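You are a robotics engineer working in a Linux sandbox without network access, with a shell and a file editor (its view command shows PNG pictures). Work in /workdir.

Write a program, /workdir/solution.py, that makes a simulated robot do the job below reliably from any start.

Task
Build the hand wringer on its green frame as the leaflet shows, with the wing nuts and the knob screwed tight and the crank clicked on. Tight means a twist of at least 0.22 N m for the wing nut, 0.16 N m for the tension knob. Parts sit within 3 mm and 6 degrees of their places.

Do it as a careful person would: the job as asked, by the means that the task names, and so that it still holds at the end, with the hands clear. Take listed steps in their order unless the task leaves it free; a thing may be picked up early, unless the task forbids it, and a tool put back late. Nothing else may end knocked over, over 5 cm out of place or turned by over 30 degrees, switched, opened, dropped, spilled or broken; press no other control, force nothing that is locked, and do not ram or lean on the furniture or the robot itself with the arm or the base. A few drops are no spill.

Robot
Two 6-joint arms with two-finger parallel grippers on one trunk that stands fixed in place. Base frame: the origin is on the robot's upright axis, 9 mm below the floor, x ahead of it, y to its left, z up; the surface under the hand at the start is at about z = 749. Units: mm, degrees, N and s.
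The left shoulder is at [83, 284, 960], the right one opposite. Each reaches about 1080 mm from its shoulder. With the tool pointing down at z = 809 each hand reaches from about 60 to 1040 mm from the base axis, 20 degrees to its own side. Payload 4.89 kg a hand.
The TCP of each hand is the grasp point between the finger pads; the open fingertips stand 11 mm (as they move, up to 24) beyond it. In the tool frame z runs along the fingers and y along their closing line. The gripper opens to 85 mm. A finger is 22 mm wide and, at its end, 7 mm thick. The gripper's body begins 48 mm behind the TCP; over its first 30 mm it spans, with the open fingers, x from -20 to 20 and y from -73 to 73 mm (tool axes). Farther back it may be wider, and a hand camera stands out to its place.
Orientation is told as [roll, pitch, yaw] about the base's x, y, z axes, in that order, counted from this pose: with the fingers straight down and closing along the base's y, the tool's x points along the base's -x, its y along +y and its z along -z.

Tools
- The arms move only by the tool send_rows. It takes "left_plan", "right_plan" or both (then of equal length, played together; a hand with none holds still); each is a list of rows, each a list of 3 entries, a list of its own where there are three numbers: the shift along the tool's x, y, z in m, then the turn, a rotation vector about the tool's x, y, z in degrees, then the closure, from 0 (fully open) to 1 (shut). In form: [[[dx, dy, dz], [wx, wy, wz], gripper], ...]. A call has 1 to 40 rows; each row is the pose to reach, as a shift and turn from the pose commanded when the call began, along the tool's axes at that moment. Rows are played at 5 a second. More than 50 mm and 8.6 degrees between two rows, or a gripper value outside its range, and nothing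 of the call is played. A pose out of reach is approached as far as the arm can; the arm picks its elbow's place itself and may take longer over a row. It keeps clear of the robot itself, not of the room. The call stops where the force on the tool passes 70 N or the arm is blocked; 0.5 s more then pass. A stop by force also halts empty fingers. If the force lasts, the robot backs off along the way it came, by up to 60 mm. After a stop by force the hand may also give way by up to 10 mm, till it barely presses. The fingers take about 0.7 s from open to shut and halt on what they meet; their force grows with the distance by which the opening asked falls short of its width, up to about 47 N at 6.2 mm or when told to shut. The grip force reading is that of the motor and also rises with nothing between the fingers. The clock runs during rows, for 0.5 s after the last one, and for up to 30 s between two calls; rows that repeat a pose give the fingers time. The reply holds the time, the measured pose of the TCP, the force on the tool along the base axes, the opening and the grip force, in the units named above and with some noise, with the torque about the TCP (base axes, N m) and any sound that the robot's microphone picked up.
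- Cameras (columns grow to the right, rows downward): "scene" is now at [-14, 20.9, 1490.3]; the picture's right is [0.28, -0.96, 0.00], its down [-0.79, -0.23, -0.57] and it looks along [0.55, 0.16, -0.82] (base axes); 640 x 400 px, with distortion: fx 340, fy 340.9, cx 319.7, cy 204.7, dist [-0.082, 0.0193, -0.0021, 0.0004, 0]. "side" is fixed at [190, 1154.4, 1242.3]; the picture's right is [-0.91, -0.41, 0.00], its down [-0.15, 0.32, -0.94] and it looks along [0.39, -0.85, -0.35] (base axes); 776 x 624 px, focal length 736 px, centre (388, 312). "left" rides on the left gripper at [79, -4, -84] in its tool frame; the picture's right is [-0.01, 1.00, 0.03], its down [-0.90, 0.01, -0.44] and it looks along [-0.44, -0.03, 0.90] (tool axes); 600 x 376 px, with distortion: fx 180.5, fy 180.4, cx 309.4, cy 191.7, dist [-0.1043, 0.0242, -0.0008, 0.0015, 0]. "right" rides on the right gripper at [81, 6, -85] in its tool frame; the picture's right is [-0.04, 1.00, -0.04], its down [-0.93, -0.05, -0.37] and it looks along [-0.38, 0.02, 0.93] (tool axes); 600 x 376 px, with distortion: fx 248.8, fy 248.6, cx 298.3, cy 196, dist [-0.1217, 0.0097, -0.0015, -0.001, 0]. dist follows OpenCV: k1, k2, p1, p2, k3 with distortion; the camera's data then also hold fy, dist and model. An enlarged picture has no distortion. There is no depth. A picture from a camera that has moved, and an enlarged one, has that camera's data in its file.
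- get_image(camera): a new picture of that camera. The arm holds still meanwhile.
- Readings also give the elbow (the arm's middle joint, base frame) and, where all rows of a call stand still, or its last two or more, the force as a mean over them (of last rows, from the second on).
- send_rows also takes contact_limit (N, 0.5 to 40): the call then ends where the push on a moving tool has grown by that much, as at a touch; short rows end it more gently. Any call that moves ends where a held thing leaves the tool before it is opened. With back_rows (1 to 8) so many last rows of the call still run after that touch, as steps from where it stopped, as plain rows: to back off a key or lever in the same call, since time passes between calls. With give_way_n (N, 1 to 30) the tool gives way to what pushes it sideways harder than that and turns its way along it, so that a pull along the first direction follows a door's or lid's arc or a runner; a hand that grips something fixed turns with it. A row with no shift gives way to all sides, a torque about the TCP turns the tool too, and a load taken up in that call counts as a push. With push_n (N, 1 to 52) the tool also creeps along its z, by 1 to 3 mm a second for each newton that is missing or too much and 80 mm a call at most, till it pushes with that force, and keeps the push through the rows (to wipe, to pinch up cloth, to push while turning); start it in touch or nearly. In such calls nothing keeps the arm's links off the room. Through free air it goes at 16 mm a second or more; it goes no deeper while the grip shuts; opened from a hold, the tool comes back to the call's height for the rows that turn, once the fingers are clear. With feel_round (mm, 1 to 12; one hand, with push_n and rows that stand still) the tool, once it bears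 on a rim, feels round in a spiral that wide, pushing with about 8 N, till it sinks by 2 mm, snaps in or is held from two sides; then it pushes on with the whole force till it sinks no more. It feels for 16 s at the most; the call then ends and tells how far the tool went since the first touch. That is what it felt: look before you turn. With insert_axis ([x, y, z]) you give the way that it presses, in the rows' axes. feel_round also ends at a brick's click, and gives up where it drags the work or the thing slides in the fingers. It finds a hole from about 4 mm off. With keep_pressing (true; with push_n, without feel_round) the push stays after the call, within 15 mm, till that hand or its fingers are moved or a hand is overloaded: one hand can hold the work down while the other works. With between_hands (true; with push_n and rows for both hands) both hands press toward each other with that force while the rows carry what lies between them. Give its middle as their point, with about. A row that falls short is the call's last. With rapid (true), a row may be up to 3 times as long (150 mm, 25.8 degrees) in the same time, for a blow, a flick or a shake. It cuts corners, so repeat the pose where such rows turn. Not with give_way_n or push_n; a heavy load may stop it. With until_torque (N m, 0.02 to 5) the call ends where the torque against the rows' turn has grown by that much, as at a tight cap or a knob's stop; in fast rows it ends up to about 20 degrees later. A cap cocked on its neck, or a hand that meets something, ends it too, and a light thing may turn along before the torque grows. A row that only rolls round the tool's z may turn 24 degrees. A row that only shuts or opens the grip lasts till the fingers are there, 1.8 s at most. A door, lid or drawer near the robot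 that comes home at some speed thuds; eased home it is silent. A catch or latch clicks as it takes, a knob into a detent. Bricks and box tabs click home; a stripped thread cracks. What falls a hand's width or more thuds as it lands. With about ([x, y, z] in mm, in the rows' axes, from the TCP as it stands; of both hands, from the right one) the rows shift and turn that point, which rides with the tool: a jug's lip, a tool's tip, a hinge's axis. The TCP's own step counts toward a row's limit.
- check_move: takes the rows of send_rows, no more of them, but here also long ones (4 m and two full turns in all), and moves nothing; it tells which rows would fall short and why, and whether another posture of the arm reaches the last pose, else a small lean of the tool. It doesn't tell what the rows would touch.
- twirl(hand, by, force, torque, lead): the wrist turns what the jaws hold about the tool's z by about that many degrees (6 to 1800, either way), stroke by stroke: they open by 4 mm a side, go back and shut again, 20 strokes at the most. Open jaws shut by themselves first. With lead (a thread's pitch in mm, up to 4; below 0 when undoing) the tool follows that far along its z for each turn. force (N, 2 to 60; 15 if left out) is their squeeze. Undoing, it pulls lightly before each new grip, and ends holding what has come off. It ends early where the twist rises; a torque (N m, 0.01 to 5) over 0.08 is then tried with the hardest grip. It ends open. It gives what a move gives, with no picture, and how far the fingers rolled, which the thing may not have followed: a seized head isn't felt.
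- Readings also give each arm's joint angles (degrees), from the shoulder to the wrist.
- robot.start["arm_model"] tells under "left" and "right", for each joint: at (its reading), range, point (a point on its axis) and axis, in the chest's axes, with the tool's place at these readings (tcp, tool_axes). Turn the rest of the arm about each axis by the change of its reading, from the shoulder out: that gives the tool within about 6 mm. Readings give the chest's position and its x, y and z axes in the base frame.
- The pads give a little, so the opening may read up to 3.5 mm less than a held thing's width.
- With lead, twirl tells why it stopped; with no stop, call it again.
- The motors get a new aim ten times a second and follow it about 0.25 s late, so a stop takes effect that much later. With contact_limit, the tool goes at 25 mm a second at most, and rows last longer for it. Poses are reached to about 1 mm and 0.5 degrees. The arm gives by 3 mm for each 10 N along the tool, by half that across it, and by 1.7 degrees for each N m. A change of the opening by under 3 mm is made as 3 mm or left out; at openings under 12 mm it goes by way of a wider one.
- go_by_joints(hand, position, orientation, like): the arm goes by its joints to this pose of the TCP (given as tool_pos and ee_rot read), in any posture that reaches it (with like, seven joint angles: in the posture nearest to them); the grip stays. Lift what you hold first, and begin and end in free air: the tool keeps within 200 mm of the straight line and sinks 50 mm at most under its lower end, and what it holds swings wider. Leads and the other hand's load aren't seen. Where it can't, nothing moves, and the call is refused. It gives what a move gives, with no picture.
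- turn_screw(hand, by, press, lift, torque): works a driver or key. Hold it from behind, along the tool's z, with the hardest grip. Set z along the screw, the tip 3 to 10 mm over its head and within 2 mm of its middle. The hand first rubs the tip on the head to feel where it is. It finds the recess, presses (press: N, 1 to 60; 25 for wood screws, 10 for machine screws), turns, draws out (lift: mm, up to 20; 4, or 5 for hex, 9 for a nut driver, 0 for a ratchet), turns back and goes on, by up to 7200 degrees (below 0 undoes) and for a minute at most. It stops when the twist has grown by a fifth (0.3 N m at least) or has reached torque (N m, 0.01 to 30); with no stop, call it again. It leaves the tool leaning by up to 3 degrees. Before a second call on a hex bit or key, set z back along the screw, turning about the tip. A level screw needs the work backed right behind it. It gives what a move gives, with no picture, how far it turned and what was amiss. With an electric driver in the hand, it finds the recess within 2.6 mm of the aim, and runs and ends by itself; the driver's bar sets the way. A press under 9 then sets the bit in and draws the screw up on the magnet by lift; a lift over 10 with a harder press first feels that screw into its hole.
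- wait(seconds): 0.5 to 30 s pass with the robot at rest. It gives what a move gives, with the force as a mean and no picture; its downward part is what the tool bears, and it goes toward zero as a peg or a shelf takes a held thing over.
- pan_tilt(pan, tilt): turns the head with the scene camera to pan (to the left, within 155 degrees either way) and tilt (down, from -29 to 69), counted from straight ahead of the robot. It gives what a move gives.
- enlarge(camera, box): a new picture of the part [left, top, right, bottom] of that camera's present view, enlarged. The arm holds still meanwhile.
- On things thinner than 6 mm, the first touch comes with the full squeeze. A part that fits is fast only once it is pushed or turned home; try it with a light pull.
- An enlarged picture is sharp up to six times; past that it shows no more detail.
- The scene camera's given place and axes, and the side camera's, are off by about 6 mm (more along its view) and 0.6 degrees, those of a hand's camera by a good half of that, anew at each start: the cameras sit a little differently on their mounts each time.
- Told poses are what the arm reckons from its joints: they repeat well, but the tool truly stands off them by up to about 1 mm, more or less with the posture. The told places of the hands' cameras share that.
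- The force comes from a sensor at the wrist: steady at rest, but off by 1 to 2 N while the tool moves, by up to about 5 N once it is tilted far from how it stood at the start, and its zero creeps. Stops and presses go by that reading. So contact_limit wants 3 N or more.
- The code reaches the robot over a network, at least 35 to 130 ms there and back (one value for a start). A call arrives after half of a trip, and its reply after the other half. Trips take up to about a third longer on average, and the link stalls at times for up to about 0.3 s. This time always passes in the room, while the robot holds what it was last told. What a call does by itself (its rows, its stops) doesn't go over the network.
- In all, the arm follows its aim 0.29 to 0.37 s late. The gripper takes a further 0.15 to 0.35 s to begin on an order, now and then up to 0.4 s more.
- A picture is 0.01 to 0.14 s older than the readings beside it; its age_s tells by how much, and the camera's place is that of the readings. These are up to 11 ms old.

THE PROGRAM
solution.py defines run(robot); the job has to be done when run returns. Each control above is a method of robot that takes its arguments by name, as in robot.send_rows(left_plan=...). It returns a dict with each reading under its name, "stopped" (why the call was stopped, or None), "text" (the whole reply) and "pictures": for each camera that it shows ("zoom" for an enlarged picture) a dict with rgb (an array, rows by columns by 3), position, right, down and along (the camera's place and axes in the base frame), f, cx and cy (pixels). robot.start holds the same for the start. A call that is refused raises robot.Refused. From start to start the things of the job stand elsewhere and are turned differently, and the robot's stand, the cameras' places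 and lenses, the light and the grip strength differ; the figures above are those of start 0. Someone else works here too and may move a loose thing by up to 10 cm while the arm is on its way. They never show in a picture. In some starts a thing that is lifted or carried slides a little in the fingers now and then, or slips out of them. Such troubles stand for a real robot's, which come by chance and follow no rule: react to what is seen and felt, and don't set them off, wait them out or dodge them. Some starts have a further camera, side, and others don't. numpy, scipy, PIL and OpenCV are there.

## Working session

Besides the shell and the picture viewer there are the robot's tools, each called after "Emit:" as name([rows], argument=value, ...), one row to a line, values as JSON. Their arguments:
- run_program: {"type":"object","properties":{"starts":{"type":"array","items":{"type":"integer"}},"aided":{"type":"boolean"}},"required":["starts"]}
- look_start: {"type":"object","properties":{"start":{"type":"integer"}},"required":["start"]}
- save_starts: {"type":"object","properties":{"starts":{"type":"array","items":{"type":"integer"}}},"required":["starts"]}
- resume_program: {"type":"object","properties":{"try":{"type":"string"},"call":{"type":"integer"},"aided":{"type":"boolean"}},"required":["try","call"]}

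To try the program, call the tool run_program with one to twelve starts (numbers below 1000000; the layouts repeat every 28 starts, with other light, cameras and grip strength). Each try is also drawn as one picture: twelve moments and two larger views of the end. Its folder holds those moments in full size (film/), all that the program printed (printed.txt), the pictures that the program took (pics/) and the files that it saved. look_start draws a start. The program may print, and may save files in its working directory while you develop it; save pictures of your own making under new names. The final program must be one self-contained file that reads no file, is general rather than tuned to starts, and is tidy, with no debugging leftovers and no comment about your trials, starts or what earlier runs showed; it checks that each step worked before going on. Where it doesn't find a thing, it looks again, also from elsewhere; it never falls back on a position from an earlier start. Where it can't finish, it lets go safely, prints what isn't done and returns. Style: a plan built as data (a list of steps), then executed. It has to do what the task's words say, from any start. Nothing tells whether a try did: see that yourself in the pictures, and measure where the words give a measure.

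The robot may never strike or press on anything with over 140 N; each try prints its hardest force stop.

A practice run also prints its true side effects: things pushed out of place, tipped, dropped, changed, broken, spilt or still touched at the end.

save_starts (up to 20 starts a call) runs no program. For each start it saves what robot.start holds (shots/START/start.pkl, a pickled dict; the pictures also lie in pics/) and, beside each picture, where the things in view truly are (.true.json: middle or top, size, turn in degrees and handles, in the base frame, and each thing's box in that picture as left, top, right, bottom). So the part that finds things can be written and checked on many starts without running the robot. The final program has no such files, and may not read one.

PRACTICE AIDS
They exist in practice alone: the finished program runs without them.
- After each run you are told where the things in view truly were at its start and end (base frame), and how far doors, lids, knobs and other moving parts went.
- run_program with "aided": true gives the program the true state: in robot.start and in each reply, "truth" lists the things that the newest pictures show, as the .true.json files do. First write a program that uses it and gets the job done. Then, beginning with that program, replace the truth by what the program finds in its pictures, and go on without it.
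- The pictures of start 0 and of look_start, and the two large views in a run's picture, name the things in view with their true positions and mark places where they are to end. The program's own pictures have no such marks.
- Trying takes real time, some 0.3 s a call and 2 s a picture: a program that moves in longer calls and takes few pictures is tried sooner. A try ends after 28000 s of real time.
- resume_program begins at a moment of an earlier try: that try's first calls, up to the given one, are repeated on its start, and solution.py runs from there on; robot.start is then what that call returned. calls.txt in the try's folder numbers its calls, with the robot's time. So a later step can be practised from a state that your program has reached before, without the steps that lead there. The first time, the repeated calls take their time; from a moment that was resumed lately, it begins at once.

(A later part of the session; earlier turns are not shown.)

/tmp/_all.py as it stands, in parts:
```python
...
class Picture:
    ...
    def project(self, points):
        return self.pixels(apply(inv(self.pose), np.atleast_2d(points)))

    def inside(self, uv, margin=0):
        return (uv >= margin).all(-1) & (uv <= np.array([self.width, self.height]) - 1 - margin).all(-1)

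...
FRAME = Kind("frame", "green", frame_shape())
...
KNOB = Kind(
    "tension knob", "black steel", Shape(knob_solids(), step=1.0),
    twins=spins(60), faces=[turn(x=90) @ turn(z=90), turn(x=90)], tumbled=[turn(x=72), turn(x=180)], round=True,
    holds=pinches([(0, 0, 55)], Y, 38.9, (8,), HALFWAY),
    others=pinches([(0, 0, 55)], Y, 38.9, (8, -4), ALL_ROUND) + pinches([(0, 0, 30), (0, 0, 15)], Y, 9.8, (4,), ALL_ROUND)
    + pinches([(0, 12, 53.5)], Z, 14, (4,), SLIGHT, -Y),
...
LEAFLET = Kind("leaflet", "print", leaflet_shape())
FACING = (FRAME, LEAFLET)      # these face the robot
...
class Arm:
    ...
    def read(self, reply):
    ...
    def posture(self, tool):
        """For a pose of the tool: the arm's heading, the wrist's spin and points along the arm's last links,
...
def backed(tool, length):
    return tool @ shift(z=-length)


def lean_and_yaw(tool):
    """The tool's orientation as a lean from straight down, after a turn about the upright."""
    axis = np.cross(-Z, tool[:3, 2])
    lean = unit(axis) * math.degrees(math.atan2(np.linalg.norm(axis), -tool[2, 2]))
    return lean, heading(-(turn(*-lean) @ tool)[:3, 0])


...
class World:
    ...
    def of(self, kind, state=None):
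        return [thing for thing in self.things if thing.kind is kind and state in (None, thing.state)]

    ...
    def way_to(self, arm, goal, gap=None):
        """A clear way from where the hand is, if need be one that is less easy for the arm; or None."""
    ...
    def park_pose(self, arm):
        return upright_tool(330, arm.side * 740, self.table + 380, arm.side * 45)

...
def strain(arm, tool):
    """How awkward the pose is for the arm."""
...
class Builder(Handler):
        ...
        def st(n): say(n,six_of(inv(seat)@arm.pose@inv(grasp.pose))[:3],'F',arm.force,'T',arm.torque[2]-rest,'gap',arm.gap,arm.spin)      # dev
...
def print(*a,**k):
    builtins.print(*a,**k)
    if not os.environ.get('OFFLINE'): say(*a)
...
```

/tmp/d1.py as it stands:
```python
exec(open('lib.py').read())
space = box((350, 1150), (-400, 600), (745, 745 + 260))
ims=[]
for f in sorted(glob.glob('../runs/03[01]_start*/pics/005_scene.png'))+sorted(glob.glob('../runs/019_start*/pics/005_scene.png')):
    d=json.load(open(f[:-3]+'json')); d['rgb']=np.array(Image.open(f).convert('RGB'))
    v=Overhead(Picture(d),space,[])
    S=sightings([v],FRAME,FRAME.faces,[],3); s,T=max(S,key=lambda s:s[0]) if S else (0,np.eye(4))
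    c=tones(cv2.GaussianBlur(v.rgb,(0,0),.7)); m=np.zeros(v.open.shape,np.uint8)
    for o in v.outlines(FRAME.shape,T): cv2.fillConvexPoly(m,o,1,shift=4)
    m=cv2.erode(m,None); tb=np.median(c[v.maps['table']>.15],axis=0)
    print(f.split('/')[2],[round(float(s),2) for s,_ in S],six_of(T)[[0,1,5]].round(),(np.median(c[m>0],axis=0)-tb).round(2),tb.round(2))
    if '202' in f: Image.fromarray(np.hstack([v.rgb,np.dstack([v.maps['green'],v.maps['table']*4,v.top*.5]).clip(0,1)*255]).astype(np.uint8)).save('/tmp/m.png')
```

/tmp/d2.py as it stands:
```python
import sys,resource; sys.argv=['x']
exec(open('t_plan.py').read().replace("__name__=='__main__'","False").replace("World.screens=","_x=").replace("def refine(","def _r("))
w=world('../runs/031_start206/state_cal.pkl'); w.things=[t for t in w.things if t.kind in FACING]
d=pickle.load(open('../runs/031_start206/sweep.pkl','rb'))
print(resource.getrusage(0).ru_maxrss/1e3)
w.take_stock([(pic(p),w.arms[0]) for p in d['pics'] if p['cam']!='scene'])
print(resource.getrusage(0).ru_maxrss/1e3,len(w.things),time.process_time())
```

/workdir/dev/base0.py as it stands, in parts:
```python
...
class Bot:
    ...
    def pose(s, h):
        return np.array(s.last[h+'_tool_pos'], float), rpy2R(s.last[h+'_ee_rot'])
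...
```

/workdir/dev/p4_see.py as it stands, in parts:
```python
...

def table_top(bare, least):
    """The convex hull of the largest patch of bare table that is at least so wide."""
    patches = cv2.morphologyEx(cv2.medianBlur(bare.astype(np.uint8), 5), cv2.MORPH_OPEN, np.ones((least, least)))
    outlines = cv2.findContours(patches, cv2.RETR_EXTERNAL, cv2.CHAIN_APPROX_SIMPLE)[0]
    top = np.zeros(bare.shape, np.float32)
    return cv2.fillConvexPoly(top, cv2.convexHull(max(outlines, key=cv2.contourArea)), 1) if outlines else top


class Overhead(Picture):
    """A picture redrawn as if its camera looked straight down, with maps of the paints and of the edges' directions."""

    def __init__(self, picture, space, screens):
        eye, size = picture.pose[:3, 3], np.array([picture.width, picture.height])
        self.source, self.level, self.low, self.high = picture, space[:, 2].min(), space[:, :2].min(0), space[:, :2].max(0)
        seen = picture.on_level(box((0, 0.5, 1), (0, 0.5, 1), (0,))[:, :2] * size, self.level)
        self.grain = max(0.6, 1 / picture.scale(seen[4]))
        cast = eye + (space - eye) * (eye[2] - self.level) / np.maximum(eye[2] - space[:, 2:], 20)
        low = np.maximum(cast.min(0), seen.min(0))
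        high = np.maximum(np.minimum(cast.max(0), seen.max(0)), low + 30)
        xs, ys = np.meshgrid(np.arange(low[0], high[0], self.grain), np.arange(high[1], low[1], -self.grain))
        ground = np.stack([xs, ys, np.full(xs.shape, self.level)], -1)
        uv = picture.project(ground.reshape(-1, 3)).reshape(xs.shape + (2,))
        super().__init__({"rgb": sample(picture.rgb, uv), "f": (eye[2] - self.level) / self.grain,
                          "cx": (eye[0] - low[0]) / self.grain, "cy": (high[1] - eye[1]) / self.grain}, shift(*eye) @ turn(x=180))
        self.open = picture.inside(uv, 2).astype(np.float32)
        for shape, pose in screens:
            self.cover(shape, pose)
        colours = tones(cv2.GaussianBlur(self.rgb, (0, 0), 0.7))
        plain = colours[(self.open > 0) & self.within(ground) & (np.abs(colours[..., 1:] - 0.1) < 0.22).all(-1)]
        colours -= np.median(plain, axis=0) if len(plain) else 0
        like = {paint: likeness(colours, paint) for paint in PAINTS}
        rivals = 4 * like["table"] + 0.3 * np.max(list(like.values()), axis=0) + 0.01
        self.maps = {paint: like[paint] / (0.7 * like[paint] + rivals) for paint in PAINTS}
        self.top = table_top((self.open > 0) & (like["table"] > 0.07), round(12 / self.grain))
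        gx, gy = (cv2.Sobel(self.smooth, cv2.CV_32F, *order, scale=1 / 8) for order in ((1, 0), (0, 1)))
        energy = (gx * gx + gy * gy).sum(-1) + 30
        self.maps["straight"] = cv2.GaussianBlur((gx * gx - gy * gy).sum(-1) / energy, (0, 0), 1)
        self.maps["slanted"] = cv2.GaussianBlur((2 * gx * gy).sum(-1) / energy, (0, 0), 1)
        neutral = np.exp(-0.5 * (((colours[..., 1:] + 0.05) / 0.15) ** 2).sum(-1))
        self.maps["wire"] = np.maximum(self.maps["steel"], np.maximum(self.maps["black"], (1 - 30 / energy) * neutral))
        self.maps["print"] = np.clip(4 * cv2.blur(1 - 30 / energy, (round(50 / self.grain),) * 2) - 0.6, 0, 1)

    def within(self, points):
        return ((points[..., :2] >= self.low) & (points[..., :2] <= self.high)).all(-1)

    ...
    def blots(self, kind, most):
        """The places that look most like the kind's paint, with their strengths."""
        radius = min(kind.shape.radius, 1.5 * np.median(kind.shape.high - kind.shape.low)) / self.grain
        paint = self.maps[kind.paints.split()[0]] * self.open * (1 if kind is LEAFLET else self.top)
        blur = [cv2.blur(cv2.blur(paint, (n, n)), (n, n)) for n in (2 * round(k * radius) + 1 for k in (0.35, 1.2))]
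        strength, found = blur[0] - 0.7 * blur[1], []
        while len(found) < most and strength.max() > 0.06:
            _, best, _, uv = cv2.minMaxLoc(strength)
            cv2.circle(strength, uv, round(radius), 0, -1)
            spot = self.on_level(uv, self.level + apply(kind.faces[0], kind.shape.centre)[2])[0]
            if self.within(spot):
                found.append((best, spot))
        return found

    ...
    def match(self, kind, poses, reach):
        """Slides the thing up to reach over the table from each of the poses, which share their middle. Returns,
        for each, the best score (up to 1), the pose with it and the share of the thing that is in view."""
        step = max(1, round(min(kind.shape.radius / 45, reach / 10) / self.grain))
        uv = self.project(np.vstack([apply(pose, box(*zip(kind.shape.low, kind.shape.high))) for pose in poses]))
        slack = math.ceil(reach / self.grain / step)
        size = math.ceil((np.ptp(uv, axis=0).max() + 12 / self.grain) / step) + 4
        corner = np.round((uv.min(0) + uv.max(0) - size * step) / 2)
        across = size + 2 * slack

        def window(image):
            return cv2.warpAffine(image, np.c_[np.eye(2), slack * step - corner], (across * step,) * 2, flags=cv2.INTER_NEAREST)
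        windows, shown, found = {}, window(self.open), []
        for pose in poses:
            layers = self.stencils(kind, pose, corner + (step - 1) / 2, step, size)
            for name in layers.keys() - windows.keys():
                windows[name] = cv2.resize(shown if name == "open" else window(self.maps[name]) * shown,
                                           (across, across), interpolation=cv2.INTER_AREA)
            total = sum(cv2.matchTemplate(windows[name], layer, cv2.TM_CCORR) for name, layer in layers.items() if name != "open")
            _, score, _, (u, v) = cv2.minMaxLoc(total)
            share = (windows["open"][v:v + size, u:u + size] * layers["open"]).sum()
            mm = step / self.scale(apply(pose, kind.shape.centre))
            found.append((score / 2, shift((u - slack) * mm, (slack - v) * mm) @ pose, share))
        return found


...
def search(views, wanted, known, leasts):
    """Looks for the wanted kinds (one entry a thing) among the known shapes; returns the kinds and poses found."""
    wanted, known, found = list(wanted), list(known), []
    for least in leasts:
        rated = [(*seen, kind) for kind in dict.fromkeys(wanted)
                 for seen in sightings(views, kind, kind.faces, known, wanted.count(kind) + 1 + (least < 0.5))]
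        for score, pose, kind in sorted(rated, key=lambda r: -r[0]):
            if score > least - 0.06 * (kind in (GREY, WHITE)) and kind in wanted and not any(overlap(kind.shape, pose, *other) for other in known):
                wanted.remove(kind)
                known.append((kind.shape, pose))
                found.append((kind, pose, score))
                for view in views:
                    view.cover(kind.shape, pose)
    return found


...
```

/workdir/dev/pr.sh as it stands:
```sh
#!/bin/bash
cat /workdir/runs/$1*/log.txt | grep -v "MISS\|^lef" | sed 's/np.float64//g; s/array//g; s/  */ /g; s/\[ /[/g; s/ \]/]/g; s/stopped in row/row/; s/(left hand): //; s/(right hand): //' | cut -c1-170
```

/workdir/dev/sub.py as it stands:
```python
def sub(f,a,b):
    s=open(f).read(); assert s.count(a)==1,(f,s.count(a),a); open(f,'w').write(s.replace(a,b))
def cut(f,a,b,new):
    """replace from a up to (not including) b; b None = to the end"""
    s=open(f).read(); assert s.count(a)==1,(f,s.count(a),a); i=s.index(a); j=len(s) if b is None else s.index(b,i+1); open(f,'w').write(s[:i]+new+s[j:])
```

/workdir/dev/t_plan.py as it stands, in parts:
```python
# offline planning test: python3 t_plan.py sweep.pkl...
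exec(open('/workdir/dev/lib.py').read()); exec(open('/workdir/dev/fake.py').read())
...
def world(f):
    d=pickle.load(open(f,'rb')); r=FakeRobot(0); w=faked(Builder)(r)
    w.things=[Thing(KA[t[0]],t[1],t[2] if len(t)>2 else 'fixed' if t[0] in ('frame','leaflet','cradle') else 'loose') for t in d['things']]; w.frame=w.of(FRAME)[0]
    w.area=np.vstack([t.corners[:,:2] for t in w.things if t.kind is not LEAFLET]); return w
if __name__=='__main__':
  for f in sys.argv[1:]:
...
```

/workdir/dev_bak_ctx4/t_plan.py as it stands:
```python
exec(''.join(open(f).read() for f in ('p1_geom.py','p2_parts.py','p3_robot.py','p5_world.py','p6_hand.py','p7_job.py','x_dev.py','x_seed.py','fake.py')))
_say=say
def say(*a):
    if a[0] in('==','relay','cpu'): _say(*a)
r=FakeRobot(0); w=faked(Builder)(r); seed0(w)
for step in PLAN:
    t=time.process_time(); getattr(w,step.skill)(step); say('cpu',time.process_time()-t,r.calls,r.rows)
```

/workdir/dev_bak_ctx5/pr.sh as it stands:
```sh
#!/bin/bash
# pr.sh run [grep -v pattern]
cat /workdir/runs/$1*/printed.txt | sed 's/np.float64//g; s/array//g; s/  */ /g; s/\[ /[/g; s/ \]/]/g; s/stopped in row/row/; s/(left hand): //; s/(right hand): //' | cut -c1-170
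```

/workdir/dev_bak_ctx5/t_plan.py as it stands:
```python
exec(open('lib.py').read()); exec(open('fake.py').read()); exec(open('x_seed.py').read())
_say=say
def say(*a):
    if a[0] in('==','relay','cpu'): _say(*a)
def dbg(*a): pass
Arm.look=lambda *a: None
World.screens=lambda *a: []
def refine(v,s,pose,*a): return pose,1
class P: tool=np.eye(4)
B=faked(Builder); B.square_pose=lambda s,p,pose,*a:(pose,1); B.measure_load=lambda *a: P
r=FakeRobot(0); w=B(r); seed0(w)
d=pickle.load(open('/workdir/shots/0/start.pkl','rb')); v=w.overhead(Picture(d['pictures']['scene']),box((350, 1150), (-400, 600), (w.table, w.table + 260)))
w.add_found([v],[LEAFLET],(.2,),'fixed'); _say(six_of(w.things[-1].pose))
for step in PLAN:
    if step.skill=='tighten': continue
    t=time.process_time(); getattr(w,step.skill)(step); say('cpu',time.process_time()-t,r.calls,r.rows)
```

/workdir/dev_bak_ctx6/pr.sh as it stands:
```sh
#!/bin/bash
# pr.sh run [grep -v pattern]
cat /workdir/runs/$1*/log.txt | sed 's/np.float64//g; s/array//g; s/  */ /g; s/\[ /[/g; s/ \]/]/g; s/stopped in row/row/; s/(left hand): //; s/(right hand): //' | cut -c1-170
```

View /tmp/m.png

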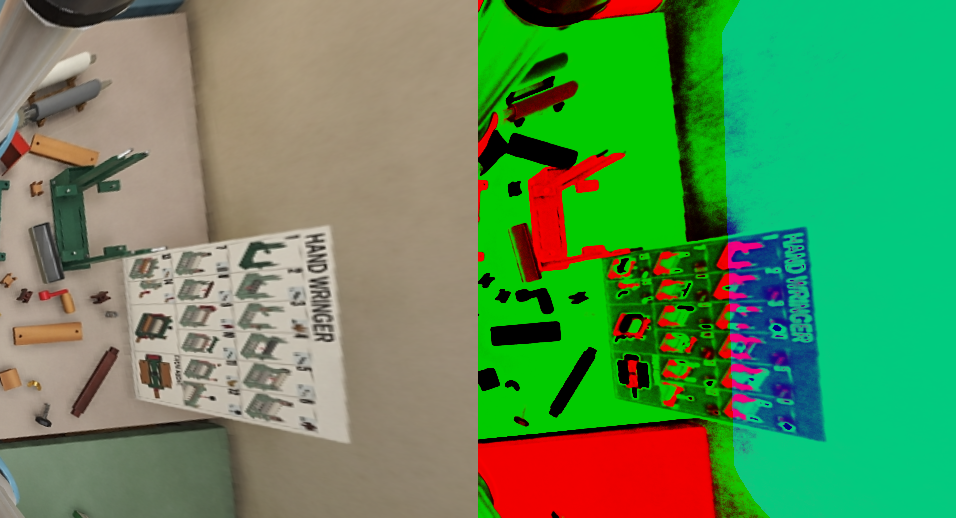

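```bash
cd /workdir/dev; cat > /tmp/e1.py <<'EOF'
from sub import *
cut('p4_see.py','def table_top(','class Overhead','''def table_top(bare, least):
    """The convex hull of the large patches of bare table that are at least so wide."""
    patches = cv2.morphologyEx(cv2.medianBlur(bare.astype(np.uint8), 5), cv2.MORPH_OPEN, np.ones((least, least)))
    outlines = cv2.findContours(patches, cv2.RETR_EXTERNAL, cv2.CHAIN_APPROX_SIMPLE)[0]
    large = [outline for outline in outlines if cv2.contourArea(outline) >= 0.3 * max(map(cv2.contourArea, outlines))]
    top = np.zeros(bare.shape, np.uint8)
    return cv2.fillConvexPoly(top, cv2.convexHull(np.vstack(large)), 1) if large else top


''')
sub('p4_see.py','self.open = picture.inside(uv, 2).astype(np.float32)','self.open = picture.inside(uv, 2).astype(np.uint8)')
sub('p4_see.py','table_top((self.open > 0) & (like','table_top((self.open > 0) & self.within(ground) & (like')
sub('p4_see.py','''0.6, 0, 1)

    def within(''','''0.6, 0, 1)
        self.maps, self.smooth = {name: np.round(100 * values).astype(np.int8) for name, values in self.maps.items()}, None

    def within(''')
sub('p4_see.py','with maps of the paints and of the edges','with maps (in percent) of the paints and of the edges')
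sub('p4_see.py','* self.open * (1 if kind is LEAFLET else self.top)','* np.float32(0.01) * self.open * (1 if kind in FACING else self.top)')
sub('p4_see.py','windows, shown, found = {}, window(self.open), []','windows, shown, found = {}, window(self.open).astype(np.float32), []')
sub('p4_see.py','window(self.maps[name]) * shown,','window(self.maps[name]) * shown / 100,')
sub('p4_see.py','wanted.count(kind) + 1 + (least < 0.5))','wanted.count(kind) + 1 + (least < 0.5) + 3 * (kind is FRAME))')
sub('p4_see.py','''        xs, ys = np.meshgrid(np.arange(low[0], high[0], self.grain), np.arange(high[1], low[1], -self.grain))
        ground = np.stack([xs, ys, np.full(xs.shape, self.level)], -1)
        uv = picture.project(ground.reshape(-1, 3)).reshape(xs.shape + (2,))
''','''        xs, ys = np.arange(low[0], high[0], self.grain), np.arange(high[1], low[1], -self.grain)
        ground = np.stack(np.broadcast_arrays(xs, ys[:, None], self.level), -1, dtype=np.float32)
        uv = np.array([picture.project(row) for row in ground], np.float32)
''')
EOF
PYTHONPATH=. python3 /tmp/e1.py; python3 /tmp/d2.py; sed -i "s/FRAME.faces,\[\],3)/FRAME.faces,[],6)/; s/v.maps\['table'\]>.15/v.maps['table']>15/; s/^    if '202'.*//; s/,(np.median(c\[m>0\].*/)/" /tmp/d1.py; python3 /tmp/d1.py 2>&1 | grep "202\|206\|113"; for s in 201 203 207 208; do echo "--- $s"; ./pr.sh 031_start$s | grep -n -B5 -A3 "^Fitting" | grep -v "^--" | awk '!seen[$0]++' | cut -c1-150 | head -70; done
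```

```text
125.28
391.12 22 27.238334091
031_start202 [0.66, 0.15, 0.66, 0.11, 0.13] [552. 232.   6.]
031_start206 [0.28, 0.57, 0.23, 0.58, 0.17, 0.16] [683. 248.  -6.]
019_start113 [0.53, 0.19, 0.53, 0.51, 0.07, 0.16] [710.  54.   6.]
--- 201
98- in hand [0.58, 0.51, 0.49, 0.52, 0.58, 0.6] 0.76 [-0. -0.19 -0.55 -0. -0. 0. -0.24] TRUE[-0. 0.2 -0.1]
99- guide 0.69 [0.07 -0.05 -0.08 -0.03 0.01 -0.05]
100- feed False [0.35 0.17 0.2 0.13 0.08 -1.56] [-0.4 0.6 5.2] [-0.08 0.07 0.] None
101- let go 32.8 [0. 0.4 0.6] None
102- seated 0.57 1.63 [-1.89 0.39 0.41 0.29 0.07 0.19] TRUE[-1.1 0.3 0.3]
103:Fitting the coil spring: the coil spring does not show in its place.
104- seated 0.6 0.74 [-0.75 0.04 0.11 0.34 0.27 0.01] TRUE[-1.1 0.3 0.3]
105-DONE coil spring 180 410.6 470 57
106- locate coil spring right 0.63 [-0.07 0.33 0.04 0.01 -0. -16.94]
178- let go 53.6 [-0.1 0. 0.3] None
179- locate wing nut right 0.97 [-3.51 0.59 1.09 -0. -2.17 20.71]
180-relay wing nut left 39.8 13.0 4.0 [348.57 -53.31 746.] [0. 0. 1.]
181- locate wing nut left 0.94 [-0.62 -0.02 -0.3 0.46 1.24 -2.37]
182- grip False 0.0 39.8 [-2.35 -0.39 -1.77 0. -0. -0.] [-1.5 -2.1 2.6]
183:Fitting the wing nut: the fingers did not close on the wing nut.
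184- sightings wing nut [((0.64), [317.0, -42.0]), ((0.63), [317.0, -42.0]), ((0.63), [317.0, -42.0]), ((0.23), [602.0, -2.0]), ((0.14), [477.0, -139.
185- best pose [(197, (0.32), [-0.0, 0.8, -0.6]), (278, (0.64), [0.3, 0.9, 0.0]), (279, (0.46), [0.3, 1.0, -0.0]), (280, (0.63), [0.3, 0.9, 0.0]), (28
186- inspect wing nut 0.63 0.75 [316.09 -39.88 756.25] [0.34 0.94 0.] TRUE[-2.6 2.1 -2.2]
187-relay wing nut right 39.8 13.0 3.0 [348.57 -13.31 746.] [0. 0. 1.]
188- locate wing nut right 0.97 [-0.19 -0.29 2.66 -0.23 -0.65 0.24]
189- grip False 0.0 39.8 [-2.05 -0.66 -1. 0.2 -0.16 -0.2] [0.5 -1.6 2.4]
190:Fitting the wing nut: the fingers did not close on the wing nut.
191- sightings wing nut [((0.59), [308.0, -24.0]), ((0.59), [308.0, -24.0]), ((0.59), [308.0, -24.0]), ((0.59), [308.0, -24.0]), ((0.33), [308.0, -27.
192- best pose [(-14, (0.25), [0.0, -0.0, 1.0]), (35, (0.27), [0.4, 0.9, -0.0]), (339, (0.63), [-0.0, 0.0, 1.0]), (340, (0.63), [-0.0, 0.0, 1.0]), (33
193- inspect wing nut 0.63 0.69 [306.98 -22.52 758.17] [-0. 0. 1.] TRUE[1. -1.5 -1.2]
227- locate tension knob right 0.91 [-0.42 1.55 1.06 -0.11 0.01 4.14]
228- locate tension knob right 0.85 [1.07 0.42 -0.42 -0.12 0.01 -0.24]
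229- grip False 38.8 38.9 [0.38 0.1 -0.16 -0.27 0.2 -0.17] [0.4 -1. 0.1]
230- locate tension knob right 0.89 [0.14 0.48 0.45 -0.02 0.04 0.17]
231- SLIP 508 row 3 the held thing left the tool; 23.6 38.8 [366.1 -146. 818.3] [17.46 -31.47 54.02]
232:Fitting the tension knob: the tension knob slipped from the fingers.
233- HEARD 509 thud
234- sightings tension knob [((0.17), [551.0, 33.0]), ((0.16), [537.0, 38.0]), ((0.16), [536.0, 48.0])]
235- sightings tension knob [((0.22), [530.0, -62.0]), ((0.16), [537.0, 38.0]), ((0.12), [543.0, -25.0])]
241- sightings tension knob [((0.37), [557.0, 83.0]), ((0.37), [551.0, 78.0]), ((0.37), [569.0, 190.0]), ((0.37), [561.0, 81.0]), ((0.33), [593.0, 194
242- sightings tension knob [((0.29), [584.0, 27.0]), ((0.21), [645.0, 70.0]), ((0.17), [654.0, 191.0]), ((0.16), [656.0, 269.0]), ((0.15), [655.0, 27
243- sightings tension knob [((0.37), [600.0, 211.0]), ((0.34), [588.0, 55.0]), ((0.32), [586.0, 201.0]), ((0.3), [590.0, 68.0]), ((0.29), [576.0, 71.
244- sightings tension knob [((0.31), [890.0, 739.0]), ((0.31), [863.0, 703.0]), ((0.31), [875.0, 695.0]), ((0.28), [917.0, 738.0]), ((0.28), [884.0, 
245- sightings tension knob [((0.38), [586.0, 203.0]), ((0.34), [560.0, 190.0]), ((0.31), [890.0, 739.0]), ((0.31), [863.0, 703.0]), ((0.31), [875.0, 
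246:Fitting the tension knob: no tension knob is in sight.
247- sightings tension knob [((0.32), [989.0, 18.0]), ((0.31), [778.0, -177.0]), ((0.3), [779.0, -179.0]), ((0.22), [541.0, 62.0]), ((0.17), [932.0, 6
248- sightings tension knob [((0.37), [557.0, 83.0]), ((0.37), [569.0, 190.0]), ((0.35), [550.0, 79.0]), ((0.3), [778.0, -177.0]), ((0.3), [779.0, -17
249- sightings tension knob [((0.21), [644.0, 69.0]), ((0.17), [654.0, 190.0]), ((0.16), [643.0, 46.0]), ((0.16), [656.0, 269.0]), ((0.15), [654.0, 27
250- sightings tension knob [((0.37), [600.0, 211.0]), ((0.35), [588.0, 57.0]), ((0.32), [586.0, 202.0]), ((0.31), [575.0, 65.0]), ((0.27), [585.0, 75
251- sightings tension knob [((0.32), [896.0, 740.0]), ((0.31), [896.0, 739.0]), ((0.31), [865.0, 703.0]), ((0.31), [865.0, 703.0]), ((0.3), [876.0, 6
252- sightings tension knob [((0.37), [586.0, 204.0]), ((0.32), [896.0, 740.0]), ((0.31), [896.0, 739.0]), ((0.31), [865.0, 703.0]), ((0.31), [865.0, 
253:Fitting the tension knob: no tension knob is in sight.
254- sightings tension knob [((0.3), [779.0, -180.0]), ((0.27), [989.0, 14.0]), ((0.25), [551.0, 251.0]), ((0.23), [542.0, 58.0]), ((0.19), [933.0, 69
255- sightings tension knob [((0.37), [570.0, 190.0]), ((0.36), [557.0, 82.0]), ((0.36), [561.0, 81.0]), ((0.35), [550.0, 83.0]), ((0.33), [574.0, 49.
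256- sightings tension knob [((0.24), [597.0, 198.0]), ((0.22), [645.0, 71.0]), ((0.16), [643.0, 47.0]), ((0.16), [656.0, 270.0]), ((0.15), [654.0, 27
257- sightings tension knob [((0.36), [600.0, 211.0]), ((0.36), [588.0, 56.0]), ((0.33), [586.0, 204.0]), ((0.3), [576.0, 71.0]), ((0.27), [586.0, 71.
258- sightings tension knob [((0.32), [862.0, 703.0]), ((0.31), [894.0, 739.0]), ((0.31), [897.0, 739.0]), ((0.31), [875.0, 696.0]), ((0.27), [955.0, 
259- sightings tension knob [((0.37), [589.0, 211.0]), ((0.32), [862.0, 703.0]), ((0.31), [894.0, 739.0]), ((0.31), [897.0, 739.0]), ((0.3), [875.0, 6
260:Fitting the tension knob: no tension knob is in sight.
261- sightings tension knob [((0.3), [779.0, -180.0]), ((0.3), [989.0, 15.0]), ((0.22), [540.0, 57.0]), ((0.18), [933.0, 690.0]), ((0.16), [509.0, 271
262- sightings tension knob [((0.38), [569.0, 190.0]), ((0.37), [560.0, 81.0]), ((0.35), [550.0, 78.0]), ((0.3), [778.0, -178.0]), ((0.3), [780.0, -18
263- sightings tension knob [((0.21), [644.0, 69.0]), ((0.17), [653.0, 186.0]), ((0.16), [643.0, 46.0]), ((0.16), [653.0, 242.0]), ((0.16), [653.0, 22
264- sightings tension knob [((0.37), [600.0, 211.0]), ((0.35), [588.0, 57.0]), ((0.32), [585.0, 197.0]), ((0.29), [586.0, 71.0]), ((0.28), [577.0, 80
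265- sightings tension knob [((0.32), [865.0, 703.0]), ((0.31), [866.0, 745.0]), ((0.31), [867.0, 745.0]), ((0.3), [870.0, 696.0]), ((0.27), [874.0, 7
266- sightings tension knob [((0.39), [586.0, 204.0]), ((0.32), [865.0, 703.0]), ((0.31), [866.0, 745.0]), ((0.31), [867.0, 745.0]), ((0.31), [605.0, 
267- best pose [(4, (0.39), [0.0, 1.0, -0.0]), (5, (0.51), [-0.1, 1.0, 0.0]), (5, (0.28), [-0.0, 0.0, -1.0]), (9, (0.38), [0.1, 0.9, 0.3]), (45, (0.28
268- inspect tension knob 0.28 0.05 [587.27 180.51 765.32] [-0.17 0.85 0.49] 
269:Fitting the tension knob: no tension knob is in sight.
270-SKIPPED tension knob
271-DONE tension knob 689 1604.5 1734 218
272- locate feed board left 1.0 [-0.1 -0.05 -0.32 -0. -0. -0.04]
--- 203
98- feed False [0.09 -0.08 11.96 0.21 -0. 0.23] [-0.1 0.4 0.4] [-0.03 -0.01 0.01] None
99- let go 36.0 [-0.2 0.4 0.5] None
100- seated 0.88 0.79 [0.76 0.03 0.04 -0.09 -0.23 0.22] TRUE[-0.2 -1. 1.1]
101-DONE dark bearing block 179 399.5 441 52
102- locate coil spring left 0.63 [-2.3 -1.4 0.04 -0.01 -0. -17.43]
103:Fitting the coil spring: the coil spring has to be taken in another way.
104- locate coil spring left 0.56 [-0.45 0.15 -0.1 -0.01 -0. 22.95]
105- grip False 18.7 18.4 [0.12 -0.28 -0.22 -0.12 -0.1 0.01] [0.1 0.1 0.6]
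106- locate coil spring left 0.78 [0.52 0.32 0.77 0.02 0.03 -5.46]
108- in hand [0.6, 0.52, 0.51, 0.6, 0.59, 0.6] 0.7 [-0.01 -0.17 1.11 0. 0. 0. 4.05] TRUE[-1.6 -0.6 1.7]
109- guide 0.88 [-0.17 0.12 -0.08 -0.01 0. -0.01]
110- feed False [0.19 0.49 -0.64 0.1 0.04 -5.26] [0.3 0.2 3.3] [-0.06 0.03 0.02] None
111- let go 31.7 [-0.3 0.4 0.5] None
112- seated 0.54 0.4 [0.32 0.29 -0.04 0.17 -0.05 0.04] TRUE[-0.2 -0.4 0.7]
113:Fitting the coil spring: the coil spring does not show in its place.
114- seated 0.63 1.02 [0.45 0.82 0.03 0.13 0.48 -0.] TRUE[-0.2 -0.4 0.7]
115-DONE coil spring 201 434.9 481 54
116- locate coil spring left 0.64 [1.45 0.08 0.25 0.02 0. 3.59]
177- more [-0.37 -0.37 0.35] F [0.1 0.4 0.7] T 0.27 gap 40.0 -92.2
178- more [-0.38 -0.36 0.25] F [-0.7 0.1 0.6] T 0.33 gap 40.0 -94.2
179- more [-0.38 -0.36 0.25] F [-1.2 0.5 0.9] T 0.41 gap 40.0 -96.2
180- seen 0.97 [0.01 0. 0.81 -0.03 0.02 -5.83] TRUE[-0.3 -0.4 -0.]
181-DONE wing nut 349 734.4 798 65
182:Fitting the wing nut: there is no room to take the wing nut.
183- sightings wing nut [((0.66), [669.0, 132.0]), ((0.35), [836.0, 543.0]), ((0.29), [813.0, 480.0])]
184- best pose [(327, (0.89), [0.0, 1.0, -0.0]), (329, (0.89), [0.0, 1.0, 0.0]), (329, (0.89), [0.0, 1.0, 0.0]), (330, (0.89), [0.0, 1.0, -0.0]), (329
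185- inspect wing nut 0.89 0.78 [668.98 131.37 752.58] [0.01 1. -0.01] TRUE[-3.5 3.3 0.4]
186:Fitting the wing nut: there is no room to take the wing nut.
187- sightings wing nut [((0.65), [669.0, 131.0]), ((0.65), [669.0, 131.0]), ((0.36), [838.0, 543.0]), ((0.29), [816.0, 485.0])]
188- best pose [(331, (0.89), [0.0, 1.0, -0.0]), (332, (0.88), [0.0, 1.0, 0.0]), (333, (0.89), [0.0, 1.0, -0.0]), (334, (0.89), [0.0, 1.0, 0.0]), (331
189- inspect wing nut 0.89 0.78 [669.12 131.49 752.71] [0.02 1. 0.] TRUE[-3.6 3.2 0.3]
190:Fitting the wing nut: there is no room to take the wing nut.
191- sightings wing nut [((0.65), [669.0, 131.0]), ((0.34), [836.0, 543.0]), ((0.3), [817.0, 486.0])]
192- best pose [(327, (0.9), [0.0, 1.0, 0.0]), (329, (0.89), [0.0, 1.0, 0.0]), (331, (0.89), [0.0, 1.0, -0.0]), (332, (0.89), [0.0, 1.0, -0.0]), (331,
193- inspect wing nut 0.89 0.78 [669.15 131.47 752.51] [0.01 1. -0.01] TRUE[-3.6 3.2 0.5]
194:Fitting the wing nut: there is no room to take the wing nut.
195-SKIPPED wing nut
196-DONE wing nut 392 848.5 903 90
197- sightings wing nut [((0.65), [669.0, 131.0]), ((0.34), [814.0, 479.0]), ((0.34), [836.0, 543.0])]
--- 207
100- feed False [0.43 -0.43 -0.3 0.01 0.02 5.65] [-1.3 -0.1 3.5] [0.03 -0.24 0.] None
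101- let go 32.0 [-1.1 0. 0.2] None
102- seated 0.85 1.55 [-1.84 -0.12 0.46 0.28 -0.11 0.41] TRUE[-0.8 -0.3 0.5]
103-DONE coil spring 178 409.3 462 56
104- locate coil spring left 0.75 [-0.54 0.82 -0.09 0.01 -0.01 18.45]
105:Fitting the coil spring: the coil spring has to be taken in another way.
106- locate coil spring left 0.75 [0.98 -0.22 0.06 0.01 -0. -1.51]
107- grip False 18.8 18.4 [0.11 -0.03 -0.14 0.01 0.11 -0.05] [-2.1 0.3 0.6]
108- locate coil spring left 0.91 [-0. 0.52 0.4 -0. 0.01 -0.21]
185- more [-1.17 -0.87 -0.39] F [-1.6 0.1 0.3] T 0.25 gap 39.9 28.4
186- more [-1.17 -0.87 -0.49] F [-1.3 -0.1 0.2] T 0.34 gap 39.9 26.5
187- more [-1.16 -0.76 -0.49] F [-1.2 0.5 0.2] T 0.38 gap 39.9 24.5
188- seen 0.99 [-0.2 0.25 -0.36 -0.01 -0.01 115.71] TRUE[-0.6 -0.7 1.]
189-DONE wing nut 364 763.5 834 70
190:Fitting the wing nut: there is no room to take the wing nut.
191- sightings wing nut [((0.67), [544.0, 188.0]), ((0.23), [623.0, 606.0]), ((0.09), [565.0, 407.0])]
192- best pose [(285, (0.51), [0.3, 0.9, -0.0]), (360, (0.81), [-0.4, 0.9, 0.0]), (361, (0.82), [-0.4, 0.9, 0.0]), (370, (0.81), [-0.3, 0.9, -0.0]), (
193- inspect wing nut 0.81 0.77 [544.53 188.2 753.72] [-0.35 0.94 -0.] TRUE[-1.6 -2.6 -0.7]
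194:Fitting the wing nut: there is no room to take the wing nut.
195- sightings wing nut [((0.66), [544.0, 188.0]), ((0.18), [619.0, 601.0]), ((0.09), [563.0, 401.0])]
196- best pose [(229, (0.47), [0.4, 0.9, -0.0]), (333, (0.77), [-0.4, 0.9, -0.0]), (336, (0.77), [-0.4, 0.9, 0.0]), (343, (0.77), [-0.4, 0.9, 0.0]), (
197- inspect wing nut 0.77 0.78 [544.69 188.35 753.37] [-0.35 0.93 0.02] TRUE[-1.8 -2.9 -0.3]
198:Fitting the wing nut: there is no room to take the wing nut.
199- sightings wing nut [((0.68), [544.0, 188.0]), ((0.08), [567.0, 409.0])]
200- best pose [(253, (0.47), [0.4, 0.9, 0.0]), (315, (0.79), [-0.3, 0.9, 0.0]), (324, (0.79), [-0.3, 0.9, 0.0]), (333, (0.78), [-0.3, 0.9, -0.0]), (3
201- inspect wing nut 0.78 0.77 [544.35 188.53 753.69] [-0.34 0.94 -0.] TRUE[-1.5 -3. -0.7]
202:Fitting the wing nut: there is no room to take the wing nut.
203-SKIPPED wing nut
204-DONE wing nut 404 870.2 931 91
205- sightings wing nut [((0.67), [544.0, 188.0]), ((0.09), [565.0, 407.0])]
234- let go 58.1 [-0.2 -1. -0.9] None
235- seated 1.0 1.76 [1.46 0.73 -0.15 -0.24 0.1 -0.01] TRUE[-0.1 -0.5 0.3]
236-DONE feed board 486 1061.4 1115 101
237- locate feed board left 0.99 [0.01 -0.26 -0.24 0. 0. -0.7]
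238- grip False 0.0 52 [-0.64 0.35 -0.96 0.1 -0.22 0.09] [-1.9 1.7 2.3]
239:Fitting the feed board: the fingers did not close on the feed board.
240- sightings feed board [((0.72), [561.0, -192.0]), ((0.3), [675.0, 199.0]), ((0.26), [655.0, 130.0])]
241- best pose [(-670, (0.15), [-1.0, -0.0, 0.0]), (-631, (0.15), [-1.0, 0.0, -0.0]), (968, (0.93), [0.0, -0.0, 1.0]), (971, (0.94), [-0.0, -0.0, 1.0]
242- inspect feed board 0.94 0.66 [561.57 -192.55 750.77] [-0. -0. 1.] TRUE[0.4 0.6 0.2]
--- 208
171- set down [0.55 -0.28 0.08 0. 0.14 0.47] [-1.2 -0.4 1.7]
172- let go 53.7 [-1. -0.4 1.2] None
173- locate wing nut right 0.94 [3.56 0.15 -0.18 -0.01 0.08 -19.76]
174-relay wing nut right 39.8 13.0 4.53 [456.25 105.18 748.99] [0. 0. 1.]
175- locate wing nut right 0.94 [-0.69 0.79 0.16 -0.11 0.31 0.49]
176:Fitting the wing nut: row 1 the held thing left the tool; the commanded pose is now the measured one.
177-relay wing nut right 39.8 13.0 4.53 [456.25 105.18 748.99] [0. 0. 1.]
178- locate wing nut right 0.34 [0.78 0.95 -20.02 -1.88 5.37 -59.48]
179:Fitting the wing nut: the wing nut is not where it was.
180- sightings wing nut [((0.67), [462.0, 134.0])]
181- best pose [(18, (0.24), [-0.1, 1.0, -0.0]), (39, (0.24), [-0.0, 0.8, -0.6]), (374, (0.93), [-0.0, 0.0, 1.0]), (376, (0.93), [-0.0, 0.0, 1.0]), (3
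182- inspect wing nut 0.93 0.7 [461.54 133.41 760.25] [-0. 0. 1.] TRUE[-0.5 0.6 0.8]
228- feed True [0.92 0.77 17.13 -0.36 -0.7 -60.6] [2.3 -3. 0.2] [0.13 -0.3 -0.14] None
229- in hand [0.69, 0.69, 0.68, 0.69, 0.7, 0.7] 0.94 [-0.15 0.05 0.52 -0.4 -1.13 0.49 0.04] 
230- feed True [-0.8 1.05 6.72 0.15 0.11 -61.29] [3.7 -3.7 0.7] [-0.07 -0.35 -0.08] None
231- turned [-0.87 2. 6.36 0.09 0.87 -111.29] [2.2 1.1 4.3] [0.04 -0.02 -0.09]
232- let go 52.4 [0. -0.9 2.4] None
233:Fitting the tension knob: the left arm fell short.
234:Fitting the tension knob: no hand gets over the tension knob.
235:Fitting the tension knob: no hand gets over the tension knob.
236:Fitting the tension knob: no hand gets over the tension knob.
237:Fitting the tension knob: no hand gets over the tension knob.
238-SKIPPED tension knob
239-DONE tension knob 501 1054.0 1132 81
240- locate feed board right 1.0 [0.63 -0.14 -0.21 -0.01 0. -0.18]
254-== feed board left 0.0 22
255- in hand [0.78, 0.74, 0.74, 0.92, 0.92, 0.93] 0.97 [0.21 0.24 7.43 0.05 0.14 -0.07 0.2] TRUE[-0.5 -0.4 0.7]
256- in hand [0.92, 0.92, 0.92, 0.92, 0.92, 0.92] 0.97 [-0.06 -0.05 0.27 0.09 -0.1 -0.03 0.06] TRUE[-0.4 -0.6 0.5]
257- guide 0.87 [-0.2 0.03 0.07 -0. 0. 0.01]
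258- SLIP 535 row 8 the held thing left the tool; 0.0 52.1 [736.3 225.2 865.6] [98.38 496.09 110.89]
259:Fitting the feed board: the feed board slipped from the fingers.
260- seated 0.99 0.94 [-0.77 0.41 -0.44 -0.13 0.15 0.01] TRUE[-1.2 -0.3 1.]
261-DONE feed board 540 1144.4 1219 89
262- square 0.59 [0.16 -1.14 0.82 0.09 7.35 -0.01]
```

```bash
cd /workdir/dev; grep "MISS" ../runs/031_start*/log.txt | cut -c1-220 | head; ./pr.sh 031_start204 | tail -22 | cut -c1-140; ./pr.sh 031_start200 | grep -A14 "SLIP" | cut -c1-150 | grep -v "best pose\|let go"
```

```text
../runs/031_start203/log.txt:  MISS 542 [ 8.83 -0.37 -9.24  0.16  0.47  0.12] True [ -7.8 -35.    1.5] [6.1, 42.7, 0.0, 91.7, 144.7, 46.6, -75.1]
../runs/031_start203/log.txt:  MISS 543 [  9.96  -0.46 -10.36   0.13   0.57   0.19] True [-10.3 -40.5   1.8] [6.2, 42.7, 0.0, 91.5, 144.4, 46.7, -75.1]
../runs/031_start203/log.txt:  MISS 544 [ 10.73  -0.51 -11.27   0.13   0.57   0.19] True [ -9.6 -41.2   1.7] [6.3, 42.7, 0.0, 91.5, 144.5, 46.8, -74.9]
../runs/031_start208/log.txt:  MISS 487 [ 38.41 -18.27  68.19 -70.85   7.31 148.44] False [ 0.3 -1.4  1.6] [13.0, 68.0, 0.0, 1.1, 20.7, 107.5, -12.3]
../runs/031_start208/log.txt:  MISS 488 [-18.22  16.91  41.57 -69.97 -11.54 148.34] True [ 0.5 -1.7  1.8] [12.8, 49.5, 0.0, 39.3, 40.5, 107.5, 3.0]
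../runs/031_start208/log.txt:  MISS 571 [ 8.72 -0.79 -9.36 -0.13  0.9   0.28] True [-12.  -37.5   4.2] [16.7, 42.3, 0.0, 94.0, 154.5, 49.2, -62.8]
../runs/031_start208/log.txt:  MISS 572 [ 9.3  -0.53 -9.94 -0.13  0.9   0.28] True [-11.9 -39.    4.3] [16.8, 42.3, 0.0, 93.9, 154.5, 49.3, -62.6]
 seen 0.97 [-0.03 -0.08 2.92 -0.01 0.02 129.54] TRUE[0.6 0.7 1.7]
 seen 0.96 [0.28 -0.06 0.61 -0.01 0.01 128.27] TRUE[0.3 0.7 1.]
 turn 11 [-0.82 0.15 0.24] F [-0.4 1.6 -0.2] T -0.07 gap 40.0 13.4
 more [-0.82 0.16 0.24] F [0.5 -0.5 -1.1] T -0.01 gap 40.0 11.7
 more [-0.82 0.16 0.24] F [0. 0.1 -1.2] T -0.02 gap 40.0 9.8
 more [-0.83 0.27 0.14] F [-0.5 0. -0.4] T 0.16 gap 40.0 7.9
 more [-0.83 0.28 0.14] F [0. 0.3 -0.6] T 0.15 gap 40.0 6.0
 more [-0.72 0.29 0.14] F [0.5 0.4 -0.9] T 0.26 gap 40.0 4.1
 more [-0.72 0.3 0.04] F [-0.2 -0.2 -0.5] T 0.37 gap 40.0 2.2
 seen 0.98 [-0.4 -0.27 0.74 -0.01 -0.03 86.73] TRUE[1. 0.9 -0.1]
DONE wing nut 349 777.1 842 69
 locate wing nut left 0.98 [-1.17 -0.25 0.67 -0.02 1.03 1.16]
 grip False 40.0 39.8 [0.47 -0.68 -1.15 0.23 -0.1 0.05] [-0.2 0.3 1.4]
 locate wing nut left 0.96 [0.79 -0.1 -0.71 0.03 0.5 0.61]
== wing nut left 3.53 (([-52.89, 3.37, 0.]), 86.35811980199352)
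 in hand [0.77, 0.76, 0.77, 0.77, 0.77, 0.77] 0.95 [-0.4 -0.25 0.41 -0.06 -0.14 0.31 0.] TRUE[0.5 0.8 1.]
 guide 0.72 [-0.5 -0.41 0.01 -0. 0. -0.02]
 feed True [0.79 -0.35 7.51 -0.23 -0.31 0.38] [0.3 3.1 1.7] [-0.17 0.01 0.12] None
 turned [0.1 -0.33 7.94 -0.03 -0. -49.42] [2.5 2.7 4.2] [-0.55 -0.03 0.57]
 let go 52.9 [-0.6 4.1 -0.6] None
 seen 0.98 [0.11 -0.17 7.12 -0.02 -0.02 130.62] TRUE[1. 0.7 1.5]
 turn 0 [0.44 0.32 6.94] F [-0.7 2.8 -0.9] T 0.04 gap 40.0 110.2
 SLIP 219 row 10 the held thing left the tool; 14.8 64.1 [508.7 312.1 1092.5] [74.94 -4.14 292.71]
Fitting the gear guard: the gear guard slipped from the fingers.
 sightings gear guard [((0.83), [366.0, 387.0]), ((0.8), [366.0, 387.0]), ((0.8), [366.0, 387.0]), ((0.79), [368.0, 386.0]), ((0.78), [368.0, 386.0])]
 inspect gear guard 0.8 0.81 [366.26 387.09 761.56] [0. -1. -0.] TRUE[-0.3 -0.1 0.4]
relay gear guard left 64 13.0 7.0 [384.38 328.44 760.85] [0. -1. 0.]
 locate gear guard left 0.98 [0.15 0.42 0.1 -0.02 -0.06 -0.]
 grip False 64.1 64 [0.12 -0.27 -0.29 0.09 0.13 0.1] [0.1 -0.8 0.]
 locate gear guard left 0.77 [0.06 0.27 -0.27 -0.02 0.15 0.01]
 in hand [0.68, 0.68, 0.68, 0.68, 0.68, 0.68] 0.77 [0.39 -0.26 -0.59 -0.01 -0.25 -0.03 -0.1] TRUE[-0.2 0.8 -0.]
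 in hand [0.68, 0.68, 0.68, 0.68, 0.68, 0.68] 0.77 [0.17 0.01 -0.12 -0.07 0.14 -0.03 -0.05] TRUE[0.2 0.9 0.2]
 set down [0.28 -0.71 -0.46 0.05 -0.13 -0.3] [-0.4 -1.1 -0.5]
 locate gear guard left 0.95 [0.19 -0.26 0.31 -0.05 -0.11 -0.02]
relay gear guard left 64 13.0 3.0 [384.38 382.29 745.95] [0. 0. 1.]
--
 SLIP 691 row 3 the held thing left the tool; 0.0 25.6 [572.7 -96.2 818.1] [30.17 -1.27 58.26]
Fitting the crank: the crank slipped from the fingers.
 sightings crank [((0.79), [542.0, -95.0])]
 inspect crank 0.83 0.8 [542.55 -94.39 759.38] [-0. 0. 1.] 
 square 0.73 [0.63 -1.85 0.83 0.11 8.48 -0.01]
 locate crank right 0.96 [-0.12 -0.88 0.4 0.01 0. -0.1]
 grip False 25.6 26 [0.28 0.16 -0.02 0.01 0.03 0.1] [0.1 0.3 0.2]
 locate crank right 0.8 [0.33 0.16 0.18 0.01 -0. -0.35]
== crank right 0.0 [0.63 -122.35 82.83 0.11 8.48 -0.01]
 in hand [0.71, 0.71, 0.71, 0.71, 0.71, 0.71] 0.89 [-0.42 0.56 0.39 0.11 -0.95 -0.24 0.34] 
 in hand [0.71, 0.71, 0.71, 0.71, 0.71, 0.71] 0.92 [-0.19 0.06 0.31 -0.07 -0.01 -0.02 0.13] 
 feed False [-0.22 -0.51 0.14 0.07 0.09 0.1] [0. -2.5 -1.4] [0.06 -0.02 0.12] None
 HEARD 734 snap
```

```bash
cd /workdir/dev; sed -n 480,492p ../runs/031_start208/calls.txt | cut -c1-200; cat > /tmp/d1.py <<'EOF'
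import sys,traceback; sys.argv=['x']
exec(open('t_plan.py').read().replace("__name__=='__main__'","False"))
w=world('../runs/031_start208/state_4.pkl'); st=pickle.load(open('../runs/031_start208/state_5.pkl','rb'))
a=w.arms[0]; a.aim=a.pose=w.park_pose(a); print(lean_and_yaw(st['arms'][0][5]), st['arms'][0][5][:3,3])
t=w.of(KNOB)[0]; print(t.pose.round(2))
tools=[T for T in (t.pose@tw@KNOB.wrench.pose for tw in KNOB.twins) if strain(a,T)<math.inf]; T=backed(max(tools,key=lambda T:a.posture(T)[1]),45)
way=w.way_to(a,T,52); print(len(way))
for T in way[::3]: print(T[:3,3].round(),np.round(lean_and_yaw(T)[0]),round(lean_and_yaw(T)[1]),np.round(a.posture(T)[:2]))
EOF
python3 /tmp/d1.py; ls ../runs/031_start208/film
```

```text
480 1011.4 s send_rows
481 1012.5 s send_rows
482 1013.7 s send_rows
483 1016.5 s send_rows
484 1019.5 s send_rows
485 1020.8 s send_rows
486 1022.0 s send_rows
487 1023.3 s send_rows
488 1025.2 s send_rows
489 1031.8 s send_rows
490 1033.4 s send_rows
491 1035.0 s send_rows
492 1036.5 s send_rows
(array([-0.06, -0.14,  0.  ]), -6.991758579139566) [ 684.7   122.85 1040.01]
[[ -0.08   1.     0.   665.31]
 [ -1.    -0.08   0.   229.06]
 [  0.     0.     1.   946.29]
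 [  0.     0.     0.     1.  ]]
18
[ 351.  708. 1129.] [ 0. -0.  0.] 51 [ 64. -13.]
[ 414.  612. 1129.] [ 0. -0.  0.] 70 [48. 22.]
[ 477.  516. 1129.] [ 0. -0.  0.] 89 [31. 58.]
[ 540.  421. 1129.] [ 0.  0. -0.] 108 [16. 91.]
[ 602.  325. 1129.] [ 0.  0. -0.] 126 [  4. 122.]
[ 665.  229. 1129.] [ 0.  0. -0.] 145 [ -5. 150.]
00_0s.png
01_39s.png
02_67s.png
03_142s.png
04_217s.png
05_311s.png
06_389s.png
07_544s.png
08_754s.png
09_979s.png
10_1087s.png
11_1223s.png
```

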